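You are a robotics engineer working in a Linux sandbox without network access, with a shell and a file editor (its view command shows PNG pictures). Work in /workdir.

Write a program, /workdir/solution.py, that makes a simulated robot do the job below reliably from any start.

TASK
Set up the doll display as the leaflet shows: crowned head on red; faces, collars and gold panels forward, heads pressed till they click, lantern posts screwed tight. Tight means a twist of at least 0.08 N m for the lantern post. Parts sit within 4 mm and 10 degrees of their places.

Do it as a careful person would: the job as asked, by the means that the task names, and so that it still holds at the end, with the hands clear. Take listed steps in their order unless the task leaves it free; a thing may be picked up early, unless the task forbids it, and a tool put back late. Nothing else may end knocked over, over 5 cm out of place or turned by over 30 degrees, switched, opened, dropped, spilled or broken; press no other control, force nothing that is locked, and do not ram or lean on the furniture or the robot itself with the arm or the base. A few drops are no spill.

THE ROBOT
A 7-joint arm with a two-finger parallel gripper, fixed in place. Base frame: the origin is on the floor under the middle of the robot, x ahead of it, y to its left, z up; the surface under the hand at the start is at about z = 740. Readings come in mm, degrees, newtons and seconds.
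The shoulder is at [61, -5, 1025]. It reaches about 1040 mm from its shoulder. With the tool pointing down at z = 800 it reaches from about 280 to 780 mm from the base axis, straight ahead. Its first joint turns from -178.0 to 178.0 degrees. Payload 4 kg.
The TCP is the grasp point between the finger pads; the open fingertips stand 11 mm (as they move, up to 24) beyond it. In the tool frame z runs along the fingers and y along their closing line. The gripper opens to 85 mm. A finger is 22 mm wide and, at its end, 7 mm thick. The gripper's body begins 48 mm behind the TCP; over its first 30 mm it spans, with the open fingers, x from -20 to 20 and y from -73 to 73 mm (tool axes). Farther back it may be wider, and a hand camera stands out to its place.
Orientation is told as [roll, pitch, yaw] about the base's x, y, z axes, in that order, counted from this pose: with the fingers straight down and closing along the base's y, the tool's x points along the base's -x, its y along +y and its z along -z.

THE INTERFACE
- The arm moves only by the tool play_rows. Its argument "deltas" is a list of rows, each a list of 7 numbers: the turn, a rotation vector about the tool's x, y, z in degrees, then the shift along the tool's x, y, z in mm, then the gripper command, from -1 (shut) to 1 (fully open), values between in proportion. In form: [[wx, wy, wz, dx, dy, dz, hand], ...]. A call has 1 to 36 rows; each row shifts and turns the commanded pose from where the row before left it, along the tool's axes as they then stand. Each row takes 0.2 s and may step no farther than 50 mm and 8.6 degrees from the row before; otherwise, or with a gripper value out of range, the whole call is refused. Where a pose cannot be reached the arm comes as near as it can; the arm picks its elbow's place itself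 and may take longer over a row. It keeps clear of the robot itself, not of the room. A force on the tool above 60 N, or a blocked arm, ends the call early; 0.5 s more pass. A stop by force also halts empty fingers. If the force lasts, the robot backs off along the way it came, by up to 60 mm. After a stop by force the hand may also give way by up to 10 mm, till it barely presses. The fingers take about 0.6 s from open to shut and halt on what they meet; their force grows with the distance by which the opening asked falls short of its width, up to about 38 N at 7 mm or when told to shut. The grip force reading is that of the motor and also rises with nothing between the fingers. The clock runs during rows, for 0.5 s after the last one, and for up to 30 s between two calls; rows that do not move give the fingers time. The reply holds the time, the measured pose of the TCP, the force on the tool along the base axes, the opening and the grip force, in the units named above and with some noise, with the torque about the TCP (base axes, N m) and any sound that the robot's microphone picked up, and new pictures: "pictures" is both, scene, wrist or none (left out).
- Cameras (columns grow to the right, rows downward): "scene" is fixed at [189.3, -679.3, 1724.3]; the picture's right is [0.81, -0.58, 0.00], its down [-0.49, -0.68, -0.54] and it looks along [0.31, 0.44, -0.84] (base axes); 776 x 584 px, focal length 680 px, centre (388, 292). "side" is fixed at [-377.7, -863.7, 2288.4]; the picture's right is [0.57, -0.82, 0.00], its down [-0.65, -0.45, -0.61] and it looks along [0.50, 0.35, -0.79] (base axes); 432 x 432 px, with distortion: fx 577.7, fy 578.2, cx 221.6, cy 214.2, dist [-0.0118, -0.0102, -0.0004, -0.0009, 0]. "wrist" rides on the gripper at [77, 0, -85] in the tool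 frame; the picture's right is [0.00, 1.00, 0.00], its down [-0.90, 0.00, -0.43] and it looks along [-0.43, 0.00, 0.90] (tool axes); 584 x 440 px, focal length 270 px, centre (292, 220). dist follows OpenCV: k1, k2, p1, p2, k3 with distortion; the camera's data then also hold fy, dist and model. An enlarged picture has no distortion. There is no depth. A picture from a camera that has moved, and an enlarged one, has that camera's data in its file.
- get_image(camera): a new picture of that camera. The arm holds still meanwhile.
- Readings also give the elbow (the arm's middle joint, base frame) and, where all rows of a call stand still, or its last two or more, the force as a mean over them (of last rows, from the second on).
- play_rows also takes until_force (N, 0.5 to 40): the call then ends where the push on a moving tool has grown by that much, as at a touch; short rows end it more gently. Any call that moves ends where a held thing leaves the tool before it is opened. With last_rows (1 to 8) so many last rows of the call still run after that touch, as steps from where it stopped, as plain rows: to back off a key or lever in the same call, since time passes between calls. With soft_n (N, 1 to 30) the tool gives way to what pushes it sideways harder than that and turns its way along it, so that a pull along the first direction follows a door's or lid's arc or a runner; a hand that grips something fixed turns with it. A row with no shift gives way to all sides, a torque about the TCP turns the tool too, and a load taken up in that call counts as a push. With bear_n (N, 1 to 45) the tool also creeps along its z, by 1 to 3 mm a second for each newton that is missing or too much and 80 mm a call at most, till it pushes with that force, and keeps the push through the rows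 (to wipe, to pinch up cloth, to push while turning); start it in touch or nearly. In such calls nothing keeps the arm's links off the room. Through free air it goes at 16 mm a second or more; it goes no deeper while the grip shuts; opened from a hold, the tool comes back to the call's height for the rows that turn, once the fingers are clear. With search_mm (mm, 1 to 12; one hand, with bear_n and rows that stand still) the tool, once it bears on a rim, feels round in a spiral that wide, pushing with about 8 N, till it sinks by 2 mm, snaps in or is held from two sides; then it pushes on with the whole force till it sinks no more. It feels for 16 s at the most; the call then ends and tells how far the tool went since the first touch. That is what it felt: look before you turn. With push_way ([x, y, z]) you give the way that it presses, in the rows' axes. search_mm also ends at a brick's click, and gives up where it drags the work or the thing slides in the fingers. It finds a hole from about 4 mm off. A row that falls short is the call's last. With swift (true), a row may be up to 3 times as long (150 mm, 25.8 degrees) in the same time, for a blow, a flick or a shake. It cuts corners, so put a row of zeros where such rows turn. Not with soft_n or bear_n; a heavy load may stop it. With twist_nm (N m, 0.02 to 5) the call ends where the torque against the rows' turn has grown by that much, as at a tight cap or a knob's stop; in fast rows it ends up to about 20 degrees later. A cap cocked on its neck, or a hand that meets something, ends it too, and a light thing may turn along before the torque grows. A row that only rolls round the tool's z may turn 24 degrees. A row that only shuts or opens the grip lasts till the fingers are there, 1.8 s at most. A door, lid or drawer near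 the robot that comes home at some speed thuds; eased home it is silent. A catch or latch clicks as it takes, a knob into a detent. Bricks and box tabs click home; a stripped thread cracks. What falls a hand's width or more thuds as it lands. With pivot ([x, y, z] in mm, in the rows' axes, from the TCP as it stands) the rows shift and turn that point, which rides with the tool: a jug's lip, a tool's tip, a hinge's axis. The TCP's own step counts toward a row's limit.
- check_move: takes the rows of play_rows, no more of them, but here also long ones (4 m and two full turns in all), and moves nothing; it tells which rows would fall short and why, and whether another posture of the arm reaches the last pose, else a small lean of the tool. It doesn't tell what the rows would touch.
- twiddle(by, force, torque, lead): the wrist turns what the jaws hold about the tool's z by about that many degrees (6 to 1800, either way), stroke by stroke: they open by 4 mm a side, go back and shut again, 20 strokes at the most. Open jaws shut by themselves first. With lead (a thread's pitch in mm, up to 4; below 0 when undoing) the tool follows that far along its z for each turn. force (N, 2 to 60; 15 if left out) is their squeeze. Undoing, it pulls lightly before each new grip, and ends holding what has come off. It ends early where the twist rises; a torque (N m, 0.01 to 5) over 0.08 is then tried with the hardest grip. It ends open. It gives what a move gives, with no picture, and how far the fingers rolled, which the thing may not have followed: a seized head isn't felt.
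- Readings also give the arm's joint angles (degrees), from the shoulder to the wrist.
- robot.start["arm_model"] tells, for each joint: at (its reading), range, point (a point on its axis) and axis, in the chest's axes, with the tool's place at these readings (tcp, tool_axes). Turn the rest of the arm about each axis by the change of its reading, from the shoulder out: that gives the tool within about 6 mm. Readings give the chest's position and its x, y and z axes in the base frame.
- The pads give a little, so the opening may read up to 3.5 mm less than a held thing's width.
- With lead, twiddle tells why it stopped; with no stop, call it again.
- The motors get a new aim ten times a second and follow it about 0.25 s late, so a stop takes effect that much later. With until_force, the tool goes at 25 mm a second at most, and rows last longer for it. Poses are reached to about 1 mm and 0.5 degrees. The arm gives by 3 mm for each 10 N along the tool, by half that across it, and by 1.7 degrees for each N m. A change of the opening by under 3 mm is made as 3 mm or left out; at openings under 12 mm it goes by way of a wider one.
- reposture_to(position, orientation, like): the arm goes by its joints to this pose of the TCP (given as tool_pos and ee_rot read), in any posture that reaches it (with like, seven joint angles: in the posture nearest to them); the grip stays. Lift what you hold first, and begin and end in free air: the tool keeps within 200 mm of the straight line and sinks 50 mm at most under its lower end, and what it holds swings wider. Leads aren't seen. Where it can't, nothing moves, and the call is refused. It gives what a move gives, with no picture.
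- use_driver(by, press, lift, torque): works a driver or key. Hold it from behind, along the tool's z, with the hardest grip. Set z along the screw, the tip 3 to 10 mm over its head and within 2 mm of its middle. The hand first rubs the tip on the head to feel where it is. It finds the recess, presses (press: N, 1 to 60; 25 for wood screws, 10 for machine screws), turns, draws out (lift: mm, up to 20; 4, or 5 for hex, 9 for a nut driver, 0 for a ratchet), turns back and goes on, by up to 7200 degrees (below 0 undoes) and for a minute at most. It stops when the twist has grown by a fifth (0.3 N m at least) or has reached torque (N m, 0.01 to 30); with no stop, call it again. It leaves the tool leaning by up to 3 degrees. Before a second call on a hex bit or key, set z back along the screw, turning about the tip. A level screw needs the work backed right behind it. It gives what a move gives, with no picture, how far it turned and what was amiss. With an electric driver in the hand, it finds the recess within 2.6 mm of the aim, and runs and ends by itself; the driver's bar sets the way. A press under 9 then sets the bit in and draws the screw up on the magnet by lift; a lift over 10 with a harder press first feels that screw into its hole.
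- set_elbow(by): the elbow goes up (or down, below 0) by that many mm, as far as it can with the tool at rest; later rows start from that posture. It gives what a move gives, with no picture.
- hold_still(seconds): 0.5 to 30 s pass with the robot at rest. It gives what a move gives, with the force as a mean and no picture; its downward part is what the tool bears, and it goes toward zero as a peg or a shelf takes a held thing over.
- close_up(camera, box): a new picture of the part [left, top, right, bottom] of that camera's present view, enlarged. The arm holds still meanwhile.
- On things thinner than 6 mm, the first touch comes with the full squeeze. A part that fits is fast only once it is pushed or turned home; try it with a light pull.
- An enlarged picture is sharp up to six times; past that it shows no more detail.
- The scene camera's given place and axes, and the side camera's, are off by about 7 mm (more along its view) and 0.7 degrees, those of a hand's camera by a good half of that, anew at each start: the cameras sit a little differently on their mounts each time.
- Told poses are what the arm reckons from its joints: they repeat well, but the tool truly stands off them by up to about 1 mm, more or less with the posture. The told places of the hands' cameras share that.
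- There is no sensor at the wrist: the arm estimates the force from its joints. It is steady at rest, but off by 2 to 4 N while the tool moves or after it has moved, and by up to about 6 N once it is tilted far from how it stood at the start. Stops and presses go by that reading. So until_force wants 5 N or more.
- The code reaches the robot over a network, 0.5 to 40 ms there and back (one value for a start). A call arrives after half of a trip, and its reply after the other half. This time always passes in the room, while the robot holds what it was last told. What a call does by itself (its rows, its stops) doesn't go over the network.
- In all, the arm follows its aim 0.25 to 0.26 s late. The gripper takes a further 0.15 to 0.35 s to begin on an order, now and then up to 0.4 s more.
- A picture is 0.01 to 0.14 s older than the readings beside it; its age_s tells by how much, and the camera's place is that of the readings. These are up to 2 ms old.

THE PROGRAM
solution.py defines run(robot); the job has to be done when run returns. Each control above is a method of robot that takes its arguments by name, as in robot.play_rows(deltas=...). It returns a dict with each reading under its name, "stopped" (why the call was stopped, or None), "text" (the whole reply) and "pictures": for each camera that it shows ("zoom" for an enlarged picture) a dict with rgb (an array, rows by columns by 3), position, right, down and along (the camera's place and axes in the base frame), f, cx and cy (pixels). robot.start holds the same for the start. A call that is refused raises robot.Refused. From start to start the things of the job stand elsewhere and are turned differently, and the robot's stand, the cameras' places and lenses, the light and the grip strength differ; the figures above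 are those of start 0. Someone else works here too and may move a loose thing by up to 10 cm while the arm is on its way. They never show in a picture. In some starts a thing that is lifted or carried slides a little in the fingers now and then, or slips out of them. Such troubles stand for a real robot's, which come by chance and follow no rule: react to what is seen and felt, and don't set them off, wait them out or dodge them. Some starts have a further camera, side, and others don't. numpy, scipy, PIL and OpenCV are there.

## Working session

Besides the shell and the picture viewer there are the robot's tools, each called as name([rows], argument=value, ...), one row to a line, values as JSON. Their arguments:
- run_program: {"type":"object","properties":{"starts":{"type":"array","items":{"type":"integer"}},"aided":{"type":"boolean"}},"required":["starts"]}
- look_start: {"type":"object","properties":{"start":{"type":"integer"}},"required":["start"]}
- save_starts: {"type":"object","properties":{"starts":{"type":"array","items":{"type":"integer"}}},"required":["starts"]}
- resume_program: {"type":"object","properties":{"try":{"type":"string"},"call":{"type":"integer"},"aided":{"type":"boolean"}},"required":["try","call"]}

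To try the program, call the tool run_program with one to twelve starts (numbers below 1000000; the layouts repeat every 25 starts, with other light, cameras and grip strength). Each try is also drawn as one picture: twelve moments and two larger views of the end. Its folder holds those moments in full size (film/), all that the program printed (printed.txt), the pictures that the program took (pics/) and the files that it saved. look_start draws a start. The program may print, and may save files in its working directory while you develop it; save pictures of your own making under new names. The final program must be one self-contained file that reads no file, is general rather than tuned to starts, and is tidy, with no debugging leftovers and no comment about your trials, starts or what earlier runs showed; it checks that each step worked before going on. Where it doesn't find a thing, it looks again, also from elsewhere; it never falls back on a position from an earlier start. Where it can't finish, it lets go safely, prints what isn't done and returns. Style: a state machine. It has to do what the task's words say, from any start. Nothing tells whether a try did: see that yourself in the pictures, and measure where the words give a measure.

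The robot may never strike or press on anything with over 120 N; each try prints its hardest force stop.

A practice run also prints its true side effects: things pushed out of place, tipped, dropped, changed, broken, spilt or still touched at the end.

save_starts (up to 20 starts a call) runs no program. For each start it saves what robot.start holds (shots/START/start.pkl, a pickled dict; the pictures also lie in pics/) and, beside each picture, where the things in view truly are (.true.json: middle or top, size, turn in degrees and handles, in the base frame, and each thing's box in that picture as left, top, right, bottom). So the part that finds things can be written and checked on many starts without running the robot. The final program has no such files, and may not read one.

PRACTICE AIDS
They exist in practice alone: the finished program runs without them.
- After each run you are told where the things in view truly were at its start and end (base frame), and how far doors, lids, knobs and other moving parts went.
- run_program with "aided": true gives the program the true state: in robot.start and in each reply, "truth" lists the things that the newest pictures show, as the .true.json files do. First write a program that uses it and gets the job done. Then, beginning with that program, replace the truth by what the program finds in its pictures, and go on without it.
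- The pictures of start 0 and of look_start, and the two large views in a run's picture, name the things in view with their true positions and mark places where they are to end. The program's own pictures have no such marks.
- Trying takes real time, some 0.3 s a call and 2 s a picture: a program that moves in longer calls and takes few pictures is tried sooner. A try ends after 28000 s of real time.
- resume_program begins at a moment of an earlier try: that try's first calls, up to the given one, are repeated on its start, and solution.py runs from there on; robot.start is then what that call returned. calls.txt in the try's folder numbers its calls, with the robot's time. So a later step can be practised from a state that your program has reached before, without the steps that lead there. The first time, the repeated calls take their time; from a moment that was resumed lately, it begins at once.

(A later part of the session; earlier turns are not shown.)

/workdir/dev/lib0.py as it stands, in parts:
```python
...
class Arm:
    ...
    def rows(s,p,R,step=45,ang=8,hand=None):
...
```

run_program(starts=[277,280,282,283,285,288,290,291,292,294,296,297])

```text
start 277: the program ran to its end; ended at 880 s after 561 calls; force stops 0; side effects: none; picture: runs/043_start277/film.png
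truly, at the start (base frame, mm): doll plinth middle [595.0, 244.0, 768.0], turned 179.0 degrees; screen panel middle [563.0, 456.0, 806.0], turned -109.0 degrees; screen panel middle [610.0, 440.0, 806.0], turned -109.0 degrees; screen panel middle [658.0, 424.0, 806.0], turned -109.0 degrees; rush mat middle [367.0, 215.0, 747.0], turned -6.0 degrees; blue doll body middle [373.0, 325.0, 761.0], turned 78.0 degrees; tree tub middle [378.0, 16.0, 753.0], turned -103.0 degrees; green toy tree middle [528.0, 94.0, 775.0], turned 115.0 degrees; lantern globe middle [408.0, -68.0, 757.0], turned 133.0 degrees; rush mat middle [461.0, 563.0, 747.0], turned -40.0 degrees; red doll body middle [437.0, 425.0, 761.0], turned -9.0 degrees; tree tub middle [415.0, -298.0, 753.0], turned 137.0 degrees; pink toy tree middle [453.0, 9.0, 775.0], turned -34.0 degrees; lantern globe middle [434.0, -181.0, 757.0], turned 45.0 degrees; capped doll head middle [512.0, 26.0, 754.0], turned 51.0 degrees; lantern post middle [609.0, -202.0, 752.0], turned -91.0 degrees
truly, at the end (base frame, mm): doll plinth middle [594.0, 241.0, 768.0], turned 177.0 degrees; screen panel middle [503.0, 190.0, 826.0], turned 157.0 degrees; screen panel middle [590.0, 170.0, 826.0], turned 177.0 degrees; screen panel middle [679.0, 181.0, 826.0], turned -163.0 degrees; rush mat middle [551.0, 235.0, 771.0], turned -3.0 degrees; blue doll body middle [635.0, 232.0, 799.0], turned 177.0 degrees; tree tub middle [515.0, 305.0, 777.0], turned -52.0 degrees; green toy tree middle [678.0, 296.0, 809.0], turned 106.0 degrees; lantern globe middle [461.0, 255.0, 845.0], turned 156.0 degrees; rush mat middle [636.0, 232.0, 771.0], turned 177.0 degrees; red doll body middle [551.0, 235.0, 799.0], turned 177.0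 degrees; tree tub middle [679.0, 297.0, 777.0], turned -161.0 degrees; pink toy tree middle [515.0, 305.0, 809.0], turned 19.0 degrees; lantern globe middle [727.0, 243.0, 845.0], turned -6.0 degrees; capped doll head middle [635.0, 232.0, 840.0], turned 177.0 degrees; lantern post middle [727.0, 243.0, 806.0], turned -95.0 degrees
The display is set up.

start 280: the program ran to its end; ended at 782 s after 502 calls; force stops 0; side effects: none; picture: runs/043_start280/film.png
truly, at the start (base frame, mm): doll plinth middle [560.0, 82.0, 768.0], turned -89.0 degrees; screen panel middle [511.0, 323.0, 806.0], turned -84.0 degrees; screen panel middle [561.0, 328.0, 806.0], turned -84.0 degrees; screen panel middle [610.0, 333.0, 806.0], turned -84.0 degrees; rush mat middle [611.0, 479.0, 747.0], turned -44.0 degrees; blue doll body middle [336.0, 340.0, 761.0], turned 2.0 degrees; tree tub middle [349.0, 63.0, 753.0], turned -90.0 degrees; green toy tree middle [698.0, -153.0, 775.0], turned 31.0 degrees; lantern globe middle [394.0, 4.0, 757.0], turned -15.0 degrees; rush mat middle [474.0, 496.0, 747.0], turned -128.0 degrees; red doll body middle [387.0, 220.0, 761.0], turned 103.0 degrees; tree tub middle [494.0, -223.0, 753.0], turned -160.0 degrees; pink toy tree middle [706.0, -47.0, 775.0], turned 56.0 degrees; lantern globe middle [558.0, -293.0, 757.0], turned -133.0 degrees; capped doll head middle [387.0, -399.0, 754.0], turned -128.0 degrees; lantern post middle [384.0, -158.0, 751.0], turned 143.0 degrees
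truly, at the end (base frame, mm): doll plinth middle [561.0, 83.0, 768.0], turned -89.0 degrees; screen panel middle [618.0, -5.0, 826.0], turned -110.0 degrees; screen panel middle [633.0, 83.0, 826.0], turned -89.0 degrees; screen panel middle [616.0, 172.0, 826.0], turned -69.0 degrees; rush mat middle [569.0, 125.0, 771.0], turned -89.0 degrees; blue doll body middle [568.0, 125.0, 799.0], turned -90.0 degrees; tree tub middle [502.0, 0.0, 777.0], turned -102.0 degrees; green toy tree middle [500.0, 165.0, 809.0], turned 71.0 degrees; lantern globe middle [555.0, -50.0, 845.0], turned 0.0 degrees; rush mat middle [570.0, 41.0, 771.0], turned -89.0 degrees; red doll body middle [570.0, 41.0, 799.0], turned -89.0 degrees; tree tub middle [500.0, 165.0, 777.0], turned -114.0 degrees; pink toy tree middle [503.0, 0.0, 809.0], turned 57.0 degrees; lantern globe middle [551.0, 216.0, 845.0], turned -83.0 degrees; capped doll head middle [568.0, 125.0, 840.0], turned -88.0 degrees; lantern post middle [554.0, -50.0, 806.0], turned -99.0 degrees
The display is set up.

start 282: the program ran to its end; ended at 904 s after 572 calls; force stops 0; side effects: none; picture: runs/043_start282/film.png
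truly, at the start (base frame, mm): doll plinth middle [645.0, 107.0, 768.0], turned -17.0 degrees; screen panel middle [591.0, 338.0, 806.0], turned -96.0 degrees; screen panel middle [641.0, 332.0, 806.0], turned -96.0 degrees; screen panel middle [690.0, 327.0, 806.0], turned -96.0 degrees; rush mat middle [435.0, 346.0, 747.0], turned 16.0 degrees; blue doll body middle [582.0, 501.0, 761.0], turned -59.0 degrees; tree tub middle [545.0, -374.0, 753.0], turned -61.0 degrees; green toy tree middle [647.0, -319.0, 775.0], turned 115.0 degrees; lantern globe middle [732.0, -325.0, 757.0], turned 14.0 degrees; rush mat middle [467.0, 472.0, 747.0], turned 70.0 degrees; red doll body middle [407.0, 218.0, 761.0], turned -15.0 degrees; tree tub middle [422.0, -338.0, 753.0], turned -125.0 degrees; pink toy tree middle [428.0, -110.0, 775.0], turned 153.0 degrees; lantern globe middle [421.0, -211.0, 757.0], turned 178.0 degrees; capped doll head middle [730.0, -244.0, 754.0], turned 91.0 degrees; lantern post middle [517.0, -221.0, 752.0], turned -127.0 degrees
truly, at the end (base frame, mm): doll plinth middle [644.0, 108.0, 768.0], turned -18.0 degrees; screen panel middle [577.0, 188.0, 826.0], turned 2.0 degrees; screen panel middle [666.0, 177.0, 826.0], turned -18.0 degrees; screen panel middle [745.0, 135.0, 826.0], turned -38.0 degrees; rush mat middle [687.0, 103.0, 771.0], turned -18.0 degrees; blue doll body middle [606.0, 128.0, 799.0], turned -17.0 degrees; tree tub middle [548.0, 75.0, 777.0], turned -11.0 degrees; green toy tree middle [549.0, 75.0, 809.0], turned 126.0 degrees; lantern globe middle [515.0, 140.0, 845.0], turned 3.0 degrees; rush mat middle [607.0, 128.0, 771.0], turned -18.0 degrees; red doll body middle [687.0, 103.0, 799.0], turned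 -18.0 degrees; tree tub middle [704.0, 26.0, 777.0], turned -81.0 degrees; pink toy tree middle [704.0, 26.0, 809.0], turned 155.0 degrees; lantern globe middle [769.0, 60.0, 845.0], turned 116.0 degrees; capped doll head middle [606.0, 128.0, 840.0], turned -18.0 degrees; lantern post middle [769.0, 60.0, 806.0], turned -106.0 degrees
The display is set up.

start 283: the program ran to its end; ended at 815 s after 510 calls; force stops 0; side effects: none; picture: runs/043_start283/film.png
truly, at the start (base frame, mm): doll plinth middle [484.0, 301.0, 768.0], turned -45.0 degrees; screen panel middle [255.0, 453.0, 806.0], turned -35.0 degrees; screen panel middle [284.0, 493.0, 806.0], turned -35.0 degrees; screen panel middle [313.0, 534.0, 806.0], turned -35.0 degrees; rush mat middle [617.0, 574.0, 747.0], turned -104.0 degrees; blue doll body middle [268.0, 329.0, 761.0], turned 41.0 degrees; tree tub middle [669.0, 447.0, 753.0], turned 28.0 degrees; green toy tree middle [613.0, 417.0, 775.0], turned 35.0 degrees; lantern globe middle [294.0, 214.0, 757.0], turned 65.0 degrees; rush mat middle [138.0, 559.0, 747.0], turned 29.0 degrees; red doll body middle [415.0, 78.0, 761.0], turned -99.0 degrees; tree tub middle [723.0, -26.0, 753.0], turned -80.0 degrees; pink toy tree middle [591.0, 77.0, 775.0], turned -116.0 degrees; lantern globe middle [529.0, 42.0, 757.0], turned -51.0 degrees; capped doll head middle [500.0, 98.0, 754.0], turned -4.0 degrees; lantern post middle [508.0, -29.0, 752.0], turned -154.0 degrees
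truly, at the end (base frame, mm): doll plinth middle [484.0, 302.0, 768.0], turned -45.0 degrees; screen panel middle [461.0, 403.0, 826.0], turned -25.0 degrees; screen panel middle [534.0, 353.0, 826.0], turned -45.0 degrees; screen panel middle [583.0, 278.0, 827.0], turned -65.0 degrees; rush mat middle [460.0, 337.0, 771.0], turned -45.0 degrees; blue doll body middle [459.0, 337.0, 799.0], turned -45.0 degrees; tree tub middle [384.0, 317.0, 777.0], turned 113.0 degrees; green toy tree middle [384.0, 317.0, 809.0], turned 45.0 degrees; lantern globe middle [572.0, 202.0, 845.0], turned 48.0 degrees; rush mat middle [519.0, 278.0, 771.0], turned -45.0 degrees; red doll body middle [519.0, 278.0, 799.0], turned -45.0 degrees; tree tub middle [500.0, 201.0, 777.0], turned -51.0 degrees; pink toy tree middle [499.0, 201.0, 809.0], turned -100.0 degrees; lantern globe middle [384.0, 390.0, 845.0], turned -8.0 degrees; capped doll head middle [459.0, 337.0, 840.0], turned -45.0 degrees; lantern post middle [572.0, 202.0, 806.0], turned 120.0 degrees
the lantern globe has been moved
The display is set up.

start 285: the program ran to its end; ended at 871 s after 558 calls; force stops 0; side effects: none; picture: runs/043_start285/film.png
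truly, at the start (base frame, mm): doll plinth middle [555.0, 120.0, 768.0], turned -90.0 degrees; screen panel middle [588.0, 382.0, 806.0], turned -92.0 degrees; screen panel middle [637.0, 380.0, 806.0], turned -92.0 degrees; screen panel middle [687.0, 377.0, 806.0], turned -92.0 degrees; rush mat middle [430.0, 497.0, 747.0], turned 170.0 degrees; blue doll body middle [341.0, 111.0, 761.0], turned 117.0 degrees; tree tub middle [394.0, 238.0, 753.0], turned -95.0 degrees; green toy tree middle [755.0, 98.0, 775.0], turned -173.0 degrees; lantern globe middle [576.0, -257.0, 757.0], turned 102.0 degrees; rush mat middle [367.0, 331.0, 747.0], turned 134.0 degrees; red doll body middle [712.0, 201.0, 761.0], turned 50.0 degrees; tree tub middle [707.0, -175.0, 753.0], turned -54.0 degrees; pink toy tree middle [383.0, -35.0, 775.0], turned -103.0 degrees; lantern globe middle [350.0, -220.0, 757.0], turned 104.0 degrees; capped doll head middle [518.0, -155.0, 754.0], turned -162.0 degrees; lantern post middle [420.0, 40.0, 751.0], turned 120.0 degrees
truly, at the end (base frame, mm): doll plinth middle [555.0, 122.0, 768.0], turned -91.0 degrees; screen panel middle [610.0, 33.0, 826.0], turned -111.0 degrees; screen panel middle [627.0, 121.0, 826.0], turned -91.0 degrees; screen panel middle [612.0, 210.0, 826.0], turned -71.0 degrees; rush mat middle [564.0, 164.0, 771.0], turned -90.0 degrees; blue doll body middle [563.0, 164.0, 799.0], turned -92.0 degrees; tree tub middle [495.0, 41.0, 777.0], turned -133.0 degrees; green toy tree middle [496.0, 204.0, 809.0], turned -152.0 degrees; lantern globe middle [549.0, 255.0, 845.0], turned 156.0 degrees; rush mat middle [563.0, 80.0, 771.0], turned 89.0 degrees; red doll body middle [563.0, 80.0, 799.0], turned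 -92.0 degrees; tree tub middle [496.0, 205.0, 777.0], turned -8.0 degrees; pink toy tree middle [495.0, 41.0, 809.0], turned -94.0 degrees; lantern globe middle [545.0, -10.0, 845.0], turned 145.0 degrees; capped doll head middle [563.0, 164.0, 840.0], turned -90.0 degrees; lantern post middle [546.0, -11.0, 806.0], turned -116.0 degrees
The display is set up.

start 288: the program ran to its end; ended at 806 s after 510 calls; force stops 0; side effects: none; picture: runs/043_start288/film.png
truly, at the start (base frame, mm): doll plinth middle [613.0, 33.0, 768.0], turned -86.0 degrees; screen panel middle [593.0, 286.0, 806.0], turned -98.0 degrees; screen panel middle [643.0, 278.0, 806.0], turned -98.0 degrees; screen panel middle [692.0, 271.0, 806.0], turned -98.0 degrees; rush mat middle [509.0, 305.0, 747.0], turned 52.0 degrees; blue doll body middle [670.0, 397.0, 761.0], turned 143.0 degrees; tree tub middle [379.0, -120.0, 753.0], turned -79.0 degrees; green toy tree middle [500.0, -408.0, 775.0], turned 178.0 degrees; lantern globe middle [408.0, -199.0, 757.0], turned 90.0 degrees; rush mat middle [540.0, 417.0, 747.0], turned -27.0 degrees; red doll body middle [463.0, 203.0, 761.0], turned -3.0 degrees; tree tub middle [461.0, 54.0, 753.0], turned 124.0 degrees; pink toy tree middle [511.0, -313.0, 775.0], turned 4.0 degrees; lantern globe middle [719.0, -400.0, 757.0], turned 73.0 degrees; capped doll head middle [725.0, -325.0, 754.0], turned 149.0 degrees; lantern post middle [475.0, -218.0, 752.0], turned 62.0 degrees
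truly, at the end (base frame, mm): doll plinth middle [611.0, 33.0, 768.0], turned -87.0 degrees; screen panel middle [662.0, 125.0, 826.0], turned -67.0 degrees; screen panel middle [683.0, 38.0, 826.0], turned -87.0 degrees; screen panel middle [673.0, -51.0, 826.0], turned -107.0 degrees; rush mat middle [622.0, -8.0, 771.0], turned -87.0 degrees; blue doll body middle [617.0, 76.0, 799.0], turned -87.0 degrees; tree tub middle [557.0, -52.0, 777.0], turned -59.0 degrees; green toy tree middle [547.0, 111.0, 809.0], turned -133.0 degrees; lantern globe middle [612.0, -101.0, 845.0], turned 104.0 degrees; rush mat middle [617.0, 76.0, 771.0], turned 94.0 degrees; red doll body middle [622.0, -8.0, 799.0], turned -87.0 degrees; tree tub middle [547.0, 111.0, 777.0], turned 135.0 degrees; pink toy tree middle [557.0, -52.0, 809.0], turned 37.0 degrees; lantern globe middle [596.0, 166.0, 845.0], turned 72.0 degrees; capped doll head middle [617.0, 76.0, 840.0], turned -86.0 degrees; lantern post middle [596.0, 165.0, 806.0], turned -71.0 degrees
The display is set up.

start 290: the program ran to its end; ended at 964 s after 633 calls; force stops 0; side effects: none; picture: runs/043_start290/film.png
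truly, at the start (base frame, mm): doll plinth middle [719.0, -21.0, 768.0], turned -156.0 degrees; screen panel middle [663.0, 203.0, 806.0], turned -72.0 degrees; screen panel middle [710.0, 219.0, 806.0], turned -72.0 degrees; screen panel middle [757.0, 235.0, 806.0], turned -72.0 degrees; rush mat middle [420.0, -155.0, 747.0], turned 9.0 degrees; blue doll body middle [423.0, 131.0, 761.0], turned 46.0 degrees; tree tub middle [652.0, -458.0, 753.0], turned 71.0 degrees; green toy tree middle [504.0, -222.0, 775.0], turned 38.0 degrees; lantern globe middle [498.0, 27.0, 757.0], turned 93.0 degrees; rush mat middle [525.0, 385.0, 747.0], turned 17.0 degrees; red doll body middle [480.0, 232.0, 761.0], turned 77.0 degrees; tree tub middle [447.0, -429.0, 753.0], turned -176.0 degrees; pink toy tree middle [648.0, -214.0, 775.0], turned 45.0 degrees; lantern globe middle [414.0, -30.0, 757.0], turned 134.0 degrees; capped doll head middle [335.0, -326.0, 754.0], turned -140.0 degrees; lantern post middle [524.0, -423.0, 752.0], turned 71.0 degrees
truly, at the end (base frame, mm): doll plinth middle [718.0, -19.0, 768.0], turned -157.0 degrees; screen panel middle [659.0, -105.0, 826.0], turned -177.0 degrees; screen panel middle [746.0, -85.0, 826.0], turned -157.0 degrees; screen panel middle [821.0, -36.0, 826.0], turned -137.0 degrees; rush mat middle [683.0, -43.0, 771.0], turned 23.0 degrees; blue doll body middle [760.0, -9.0, 799.0], turned -152.0 degrees; tree tub middle [770.0, 69.0, 777.0], turned 113.0 degrees; green toy tree middle [770.0, 69.0, 809.0], turned 133.0 degrees; lantern globe middle [837.0, 41.0, 845.0], turned -1.0 degrees; rush mat middle [760.0, -9.0, 771.0], turned 24.0 degrees; red doll body middle [683.0, -43.0, 799.0], turned -159.0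 degrees; tree tub middle [619.0, 4.0, 777.0], turned -133.0 degrees; pink toy tree middle [619.0, 4.0, 809.0], turned 77.0 degrees; lantern globe middle [593.0, -63.0, 845.0], turned 98.0 degrees; capped doll head middle [760.0, -9.0, 840.0], turned -157.0 degrees; lantern post middle [837.0, 41.0, 806.0], turned -132.0 degrees
capped head: it slipped out of the fingers
The display is set up.

start 291: the program ran to its end; ended at 835 s after 542 calls; force stops 0; side effects: none; picture: runs/043_start291/film.png
truly, at the start (base frame, mm): doll plinth middle [596.0, 11.0, 768.0], turned -91.0 degrees; screen panel middle [595.0, 287.0, 806.0], turned -106.0 degrees; screen panel middle [643.0, 273.0, 806.0], turned -106.0 degrees; screen panel middle [691.0, 259.0, 806.0], turned -106.0 degrees; rush mat middle [374.0, 258.0, 747.0], turned -87.0 degrees; blue doll body middle [427.0, 110.0, 761.0], turned -79.0 degrees; tree tub middle [421.0, -149.0, 753.0], turned -148.0 degrees; green toy tree middle [612.0, -349.0, 775.0], turned 21.0 degrees; lantern globe middle [431.0, -52.0, 757.0], turned -102.0 degrees; rush mat middle [482.0, 376.0, 747.0], turned -162.0 degrees; red doll body middle [347.0, 135.0, 761.0], turned 129.0 degrees; tree tub middle [350.0, 13.0, 753.0], turned -178.0 degrees; pink toy tree middle [421.0, 21.0, 775.0], turned 57.0 degrees; lantern globe middle [472.0, -290.0, 757.0], turned -7.0 degrees; capped doll head middle [581.0, -450.0, 754.0], turned -22.0 degrees; lantern post middle [388.0, -373.0, 751.0], turned -58.0 degrees
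truly, at the end (base frame, mm): doll plinth middle [595.0, 10.0, 768.0], turned -91.0 degrees; screen panel middle [649.0, -79.0, 826.0], turned -111.0 degrees; screen panel middle [667.0, 9.0, 826.0], turned -91.0 degrees; screen panel middle [652.0, 98.0, 826.0], turned -71.0 degrees; rush mat middle [602.0, -32.0, 771.0], turned 89.0 degrees; blue doll body middle [603.0, 52.0, 799.0], turned -91.0 degrees; tree tub middle [536.0, 93.0, 777.0], turned -122.0 degrees; green toy tree middle [535.0, 93.0, 809.0], turned 66.0 degrees; lantern globe middle [585.0, -123.0, 845.0], turned -53.0 degrees; rush mat middle [604.0, 53.0, 771.0], turned -91.0 degrees; red doll body middle [602.0, -32.0, 799.0], turned -91.0 degrees; tree tub middle [533.0, -71.0, 777.0], turned -179.0 degrees; pink toy tree middle [534.0, -71.0, 809.0], turned 45.0 degrees; lantern globe middle [589.0, 143.0, 845.0], turned 47.0 degrees; capped doll head middle [603.0, 52.0, 840.0], turned -91.0 degrees; lantern post middle [589.0, 143.0, 806.0], turned -69.0 degrees
The display is set up.

start 292: the program ran to its end; ended at 872 s after 549 calls; force stops 0; side effects: none; picture: runs/043_start292/film.png
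truly, at the start (base frame, mm): doll plinth middle [618.0, 72.0, 768.0], turned -95.0 degrees; screen panel middle [575.0, 328.0, 806.0], turned -97.0 degrees; screen panel middle [625.0, 322.0, 806.0], turned -97.0 degrees; screen panel middle [674.0, 316.0, 806.0], turned -97.0 degrees; rush mat middle [422.0, 482.0, 747.0], turned 137.0 degrees; blue doll body middle [415.0, 241.0, 761.0], turned 108.0 degrees; tree tub middle [437.0, -307.0, 753.0], turned -132.0 degrees; green toy tree middle [675.0, -323.0, 775.0], turned -118.0 degrees; lantern globe middle [475.0, -395.0, 757.0], turned -140.0 degrees; rush mat middle [841.0, 117.0, 747.0], turned -101.0 degrees; red doll body middle [423.0, 4.0, 761.0], turned 19.0 degrees; tree tub middle [511.0, -137.0, 753.0], turned -78.0 degrees; pink toy tree middle [412.0, -68.0, 775.0], turned 177.0 degrees; lantern globe middle [495.0, -220.0, 757.0], turned -100.0 degrees; capped doll head middle [538.0, -303.0, 754.0], turned -143.0 degrees; lantern post middle [414.0, -170.0, 752.0], turned -124.0 degrees
truly, at the end (base frame, mm): doll plinth middle [617.0, 72.0, 768.0], turned -95.0 degrees; screen panel middle [665.0, -21.0, 826.0], turned -115.0 degrees; screen panel middle [689.0, 65.0, 826.0], turned -95.0 degrees; screen panel middle [683.0, 156.0, 827.0], turned -75.0 degrees; rush mat middle [621.0, 29.0, 771.0], turned 85.0 degrees; blue doll body middle [629.0, 113.0, 799.0], turned -95.0 degrees; tree tub middle [565.0, 159.0, 777.0], turned -83.0 degrees; green toy tree middle [566.0, 159.0, 809.0], turned -76.0 degrees; lantern globe middle [621.0, 205.0, 845.0], turned -83.0 degrees; rush mat middle [629.0, 113.0, 771.0], turned -96.0 degrees; red doll body middle [622.0, 29.0, 799.0], turned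 -95.0 degrees; tree tub middle [550.0, -4.0, 777.0], turned -54.0 degrees; pink toy tree middle [549.0, -4.0, 809.0], turned 179.0 degrees; lantern globe middle [598.0, -60.0, 845.0], turned -82.0 degrees; capped doll head middle [629.0, 113.0, 840.0], turned -92.0 degrees; lantern post middle [597.0, -60.0, 806.0], turned 89.0 degrees
mat: it slipped out of the fingers
screen panel: it slipped out of the fingers
The display is set up.

start 294: the program ran to its end; ended at 936 s after 584 calls; force stops 0; side effects: none; picture: runs/043_start294/film.png
truly, at the start (base frame, mm): doll plinth middle [630.0, -210.0, 768.0], turned -179.0 degrees; screen panel middle [485.0, -45.0, 806.0], turned -91.0 degrees; screen panel middle [535.0, -46.0, 806.0], turned -91.0 degrees; screen panel middle [585.0, -47.0, 806.0], turned -91.0 degrees; rush mat middle [700.0, -55.0, 747.0], turned -77.0 degrees; blue doll body middle [525.0, 89.0, 761.0], turned -13.0 degrees; tree tub middle [365.0, -215.0, 753.0], turned -80.0 degrees; green toy tree middle [575.0, -676.0, 775.0], turned 127.0 degrees; lantern globe middle [418.0, -441.0, 757.0], turned 136.0 degrees; rush mat middle [372.0, 86.0, 747.0], turned -24.0 degrees; red doll body middle [381.0, -142.0, 761.0], turned 126.0 degrees; tree tub middle [603.0, -372.0, 753.0], turned -142.0 degrees; pink toy tree middle [394.0, -563.0, 775.0], turned 108.0 degrees; lantern globe middle [339.0, -749.0, 757.0], turned -133.0 degrees; capped doll head middle [506.0, -383.0, 754.0], turned -131.0 degrees; lantern post middle [280.0, -480.0, 751.0], turned 161.0 degrees
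truly, at the end (base frame, mm): doll plinth middle [628.0, -209.0, 768.0], turned -180.0 degrees; screen panel middle [540.0, -266.0, 826.0], turned 161.0 degrees; screen panel middle [628.0, -281.0, 826.0], turned -179.0 degrees; screen panel middle [716.0, -265.0, 826.0], turned -159.0 degrees; rush mat middle [671.0, -216.0, 771.0], turned 0.0 degrees; blue doll body middle [670.0, -217.0, 799.0], turned 179.0 degrees; tree tub middle [546.0, -150.0, 777.0], turned -91.0 degrees; green toy tree middle [710.0, -149.0, 809.0], turned 115.0 degrees; lantern globe middle [495.0, -202.0, 845.0], turned 158.0 degrees; rush mat middle [586.0, -217.0, 771.0], turned 0.0 degrees; red doll body middle [586.0, -217.0, 799.0], turned 179.0 degrees; tree tub middle [710.0, -148.0, 777.0], turned -123.0 degrees; pink toy tree middle [546.0, -150.0, 809.0], turned 93.0 degrees; lantern globe middle [761.0, -200.0, 845.0], turned -81.0 degrees; capped doll head middle [671.0, -217.0, 840.0], turned -178.0 degrees; lantern post middle [495.0, -202.0, 806.0], turned -130.0 degrees
The display is set up.

start 296: the program ran to its end; ended at 1016 s after 688 calls; force stops 0; side effects: none; picture: runs/043_start296/film.png
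truly, at the start (base frame, mm): doll plinth middle [764.0, 40.0, 768.0], turned -156.0 degrees; screen panel middle [519.0, 271.0, 806.0], turned -76.0 degrees; screen panel middle [567.0, 283.0, 806.0], turned -76.0 degrees; screen panel middle [616.0, 295.0, 806.0], turned -76.0 degrees; rush mat middle [741.0, 242.0, 747.0], turned 135.0 degrees; blue doll body middle [403.0, 291.0, 761.0], turned -11.0 degrees; tree tub middle [543.0, 113.0, 753.0], turned -83.0 degrees; green toy tree middle [746.0, -168.0, 775.0], turned 25.0 degrees; lantern globe middle [526.0, -33.0, 757.0], turned -60.0 degrees; rush mat middle [478.0, 419.0, 747.0], turned -61.0 degrees; red doll body middle [426.0, 110.0, 761.0], turned 160.0 degrees; tree tub middle [534.0, -111.0, 753.0], turned 4.0 degrees; pink toy tree middle [602.0, -166.0, 775.0], turned -60.0 degrees; lantern globe middle [427.0, -26.0, 757.0], turned -32.0 degrees; capped doll head middle [484.0, -184.0, 754.0], turned -47.0 degrees; lantern post middle [532.0, -281.0, 752.0], turned 30.0 degrees
truly, at the end (base frame, mm): doll plinth middle [763.0, 40.0, 768.0], turned -157.0 degrees; screen panel middle [704.0, -46.0, 826.0], turned -177.0 degrees; screen panel middle [792.0, -26.0, 826.0], turned -157.0 degrees; screen panel middle [866.0, 23.0, 826.0], turned -137.0 degrees; rush mat middle [805.0, 49.0, 771.0], turned -156.0 degrees; blue doll body middle [805.0, 49.0, 799.0], turned -157.0 degrees; tree tub middle [814.0, 128.0, 777.0], turned -9.0 degrees; green toy tree middle [814.0, 128.0, 809.0], turned 17.0 degrees; lantern globe middle [882.0, 101.0, 845.0], turned 40.0 degrees; rush mat middle [728.0, 16.0, 771.0], turned -157.0 degrees; red doll body middle [728.0, 16.0, 799.0], turned -157.0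 degrees; tree tub middle [665.0, 63.0, 777.0], turned 18.0 degrees; pink toy tree middle [665.0, 62.0, 809.0], turned -28.0 degrees; lantern globe middle [638.0, -5.0, 845.0], turned 22.0 degrees; capped doll head middle [805.0, 49.0, 840.0], turned -158.0 degrees; lantern post middle [638.0, -5.0, 806.0], turned 94.0 degrees
the tub has been moved
The display is set up.

start 297: the program ran to its end; ended at 920 s after 583 calls; force stops 0; side effects: none; picture: runs/043_start297/film.png
truly, at the start (base frame, mm): doll plinth middle [424.0, 431.0, 768.0], turned -43.0 degrees; screen panel middle [233.0, 640.0, 806.0], turned -56.0 degrees; screen panel middle [274.0, 668.0, 806.0], turned -56.0 degrees; screen panel middle [316.0, 696.0, 806.0], turned -56.0 degrees; rush mat middle [324.0, 286.0, 747.0], turned -140.0 degrees; blue doll body middle [121.0, 465.0, 761.0], turned -161.0 degrees; tree tub middle [439.0, 179.0, 753.0], turned 0.0 degrees; green toy tree middle [603.0, 148.0, 775.0], turned 33.0 degrees; lantern globe middle [618.0, 2.0, 757.0], turned -22.0 degrees; rush mat middle [90.0, 566.0, 747.0], turned 142.0 degrees; red doll body middle [244.0, 395.0, 761.0], turned 166.0 degrees; tree tub middle [355.0, 192.0, 753.0], turned -73.0 degrees; pink toy tree middle [529.0, 608.0, 775.0], turned 162.0 degrees; lantern globe middle [521.0, 62.0, 757.0], turned -15.0 degrees; capped doll head middle [516.0, 525.0, 754.0], turned -77.0 degrees; lantern post middle [511.0, 161.0, 752.0], turned -142.0 degrees
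truly, at the end (base frame, mm): doll plinth middle [424.0, 431.0, 768.0], turned -43.0 degrees; screen panel middle [524.0, 410.0, 827.0], turned -63.0 degrees; screen panel middle [474.0, 483.0, 826.0], turned -43.0 degrees; screen panel middle [398.0, 533.0, 826.0], turned -23.0 degrees; rush mat middle [460.0, 408.0, 771.0], turned 136.0 degrees; blue doll body middle [399.0, 466.0, 799.0], turned -42.0 degrees; tree tub middle [323.0, 443.0, 777.0], turned 2.0 degrees; green toy tree middle [323.0, 443.0, 809.0], turned 76.0 degrees; lantern globe middle [321.0, 516.0, 845.0], turned 37.0 degrees; rush mat middle [399.0, 466.0, 771.0], turned 136.0 degrees; red doll body middle [460.0, 408.0, 799.0], turned -43.0 degrees; tree tub middle [442.0, 331.0, 777.0], turned -64.0 degrees; pink toy tree middle [442.0, 330.0, 809.0], turned 100.0 degrees; lantern globe middle [515.0, 334.0, 845.0], turned 8.0 degrees; capped doll head middle [399.0, 466.0, 840.0], turned -43.0 degrees; lantern post middle [515.0, 334.0, 806.0], turned 137.0 degrees
the tub has been moved
The display is set up.
```

```bash
cd /workdir; ls runs/043_start277 runs/043_start277/film; ls runs/043_start277/pics | tail -24; tail -25 runs/043_start277/calls.txt; python -c "
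from PIL import Image
print(Image.open('runs/043_start277/film.png').size)"
```

```text
runs/043_start277:
calls.txt
film
film.png
pics
printed.txt
solution.py

runs/043_start277/film:
00_0s.png
01_27s.png
02_86s.png
03_111s.png
04_150s.png
05_200s.png
06_286s.png
07_363s.png
08_454s.png
09_561s.png
10_779s.png
11_880s.png
597_wrist.json
597_wrist.png
598_zoom.json
598_zoom.png
600_wrist.json
600_wrist.png
601_zoom.json
601_zoom.png
602_zoom.json
602_zoom.png
603_zoom.json
603_zoom.png
604_zoom.json
604_zoom.png
605_zoom.json
605_zoom.png
606_zoom.json
606_zoom.png
607_zoom.json
607_zoom.png
608_zoom.json
608_zoom.png
609_zoom.json
609_zoom.png
537 853.4 s play_rows
538 854.5 s play_rows
539 860.4 s play_rows
540 860.4 s get_image
541 862.4 s play_rows
542 864.1 s play_rows
543 867.8 s play_rows
544 869.5 s play_rows
545 871.1 s play_rows
546 872.2 s play_rows
547 875.0 s play_rows
548 876.3 s play_rows
549 876.3 s get_image
550 876.5 s close_up
551 878.4 s play_rows
552 878.4 s get_image
553 878.7 s close_up
554 878.8 s close_up
555 878.9 s close_up
556 879.0 s close_up
557 879.1 s close_up
558 879.2 s close_up
559 879.3 s close_up
560 879.4 s close_up
561 879.6 s close_up
(1280, 1000)
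```

View /workdir/runs/043_start292/film.png

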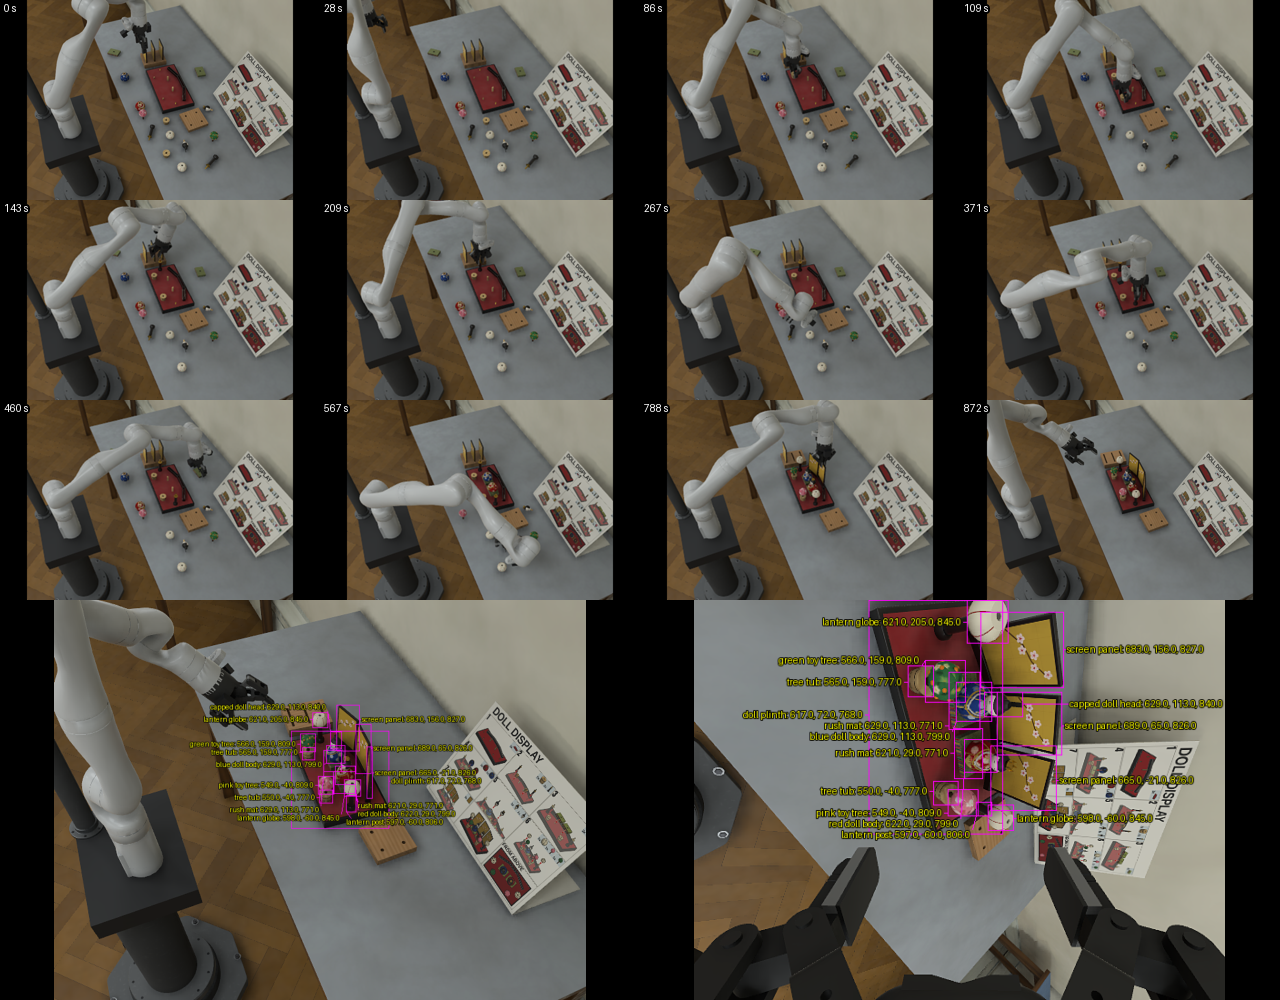

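```bash
cd /workdir; grep -n "LEAFLET_ORDER" -A14 src/b_parts.py | head -40; cat > dev/heads.py <<'E'
import sys,glob,cv2,numpy as np
run=sys.argv[1]; rows=[]
for d in sorted(glob.glob(f'/workdir/runs/{run}_start*')):
    z=sorted(glob.glob(d+'/pics/*_zoom.png'),key=lambda f:int(f.split('/')[-1].split('_')[0]))[-9:]
    ims=[cv2.resize(cv2.imread(f),(150,150),interpolation=cv2.INTER_AREA) for f in z]
    r=np.hstack(ims); cv2.putText(r,d.split('start')[1],(3,14),0,0.5,(0,255,255),1,cv2.LINE_AA); rows.append(r)
cv2.imwrite('/tmp/h1.png',np.vstack(rows[:6])); cv2.imwrite('/tmp/h2.png',np.vstack(rows[6:]))
E
python dev/heads.py 043
```

```text
279:LEAFLET_ORDER = [
280-    *[(TUB, seat) for seat in DOWELS],
281-    *[(POST, seat) for seat in STUDS],
282-    *[(MAT, seat) for seat in PEGS],
283-    *[(kind, shift(0, 0, 13.7) @ seat) for kind, seat in zip(BODIES, PEGS)],
284-    *[(kind, shift(0, 0, 56.9) @ seat) for kind, seat in zip(HEADS, PEGS)],
285-    *[(GLOBE, shift(0, 0, 64) @ seat) for seat in STUDS],
286-    *[(kind, shift(0, 0, 9.2) @ seat) for kind, seat in zip(TREES, DOWELS)],
287-    *[(PANEL, seat) for seat in SLOTS],
288-]
289-
290-
291-def alike(kind, pose):
292-    """Poses in which a part looks the same."""
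293-    return [pose @ turn("z", angle) for angle in np.arange(0, 360, kind.period or 15)]
```

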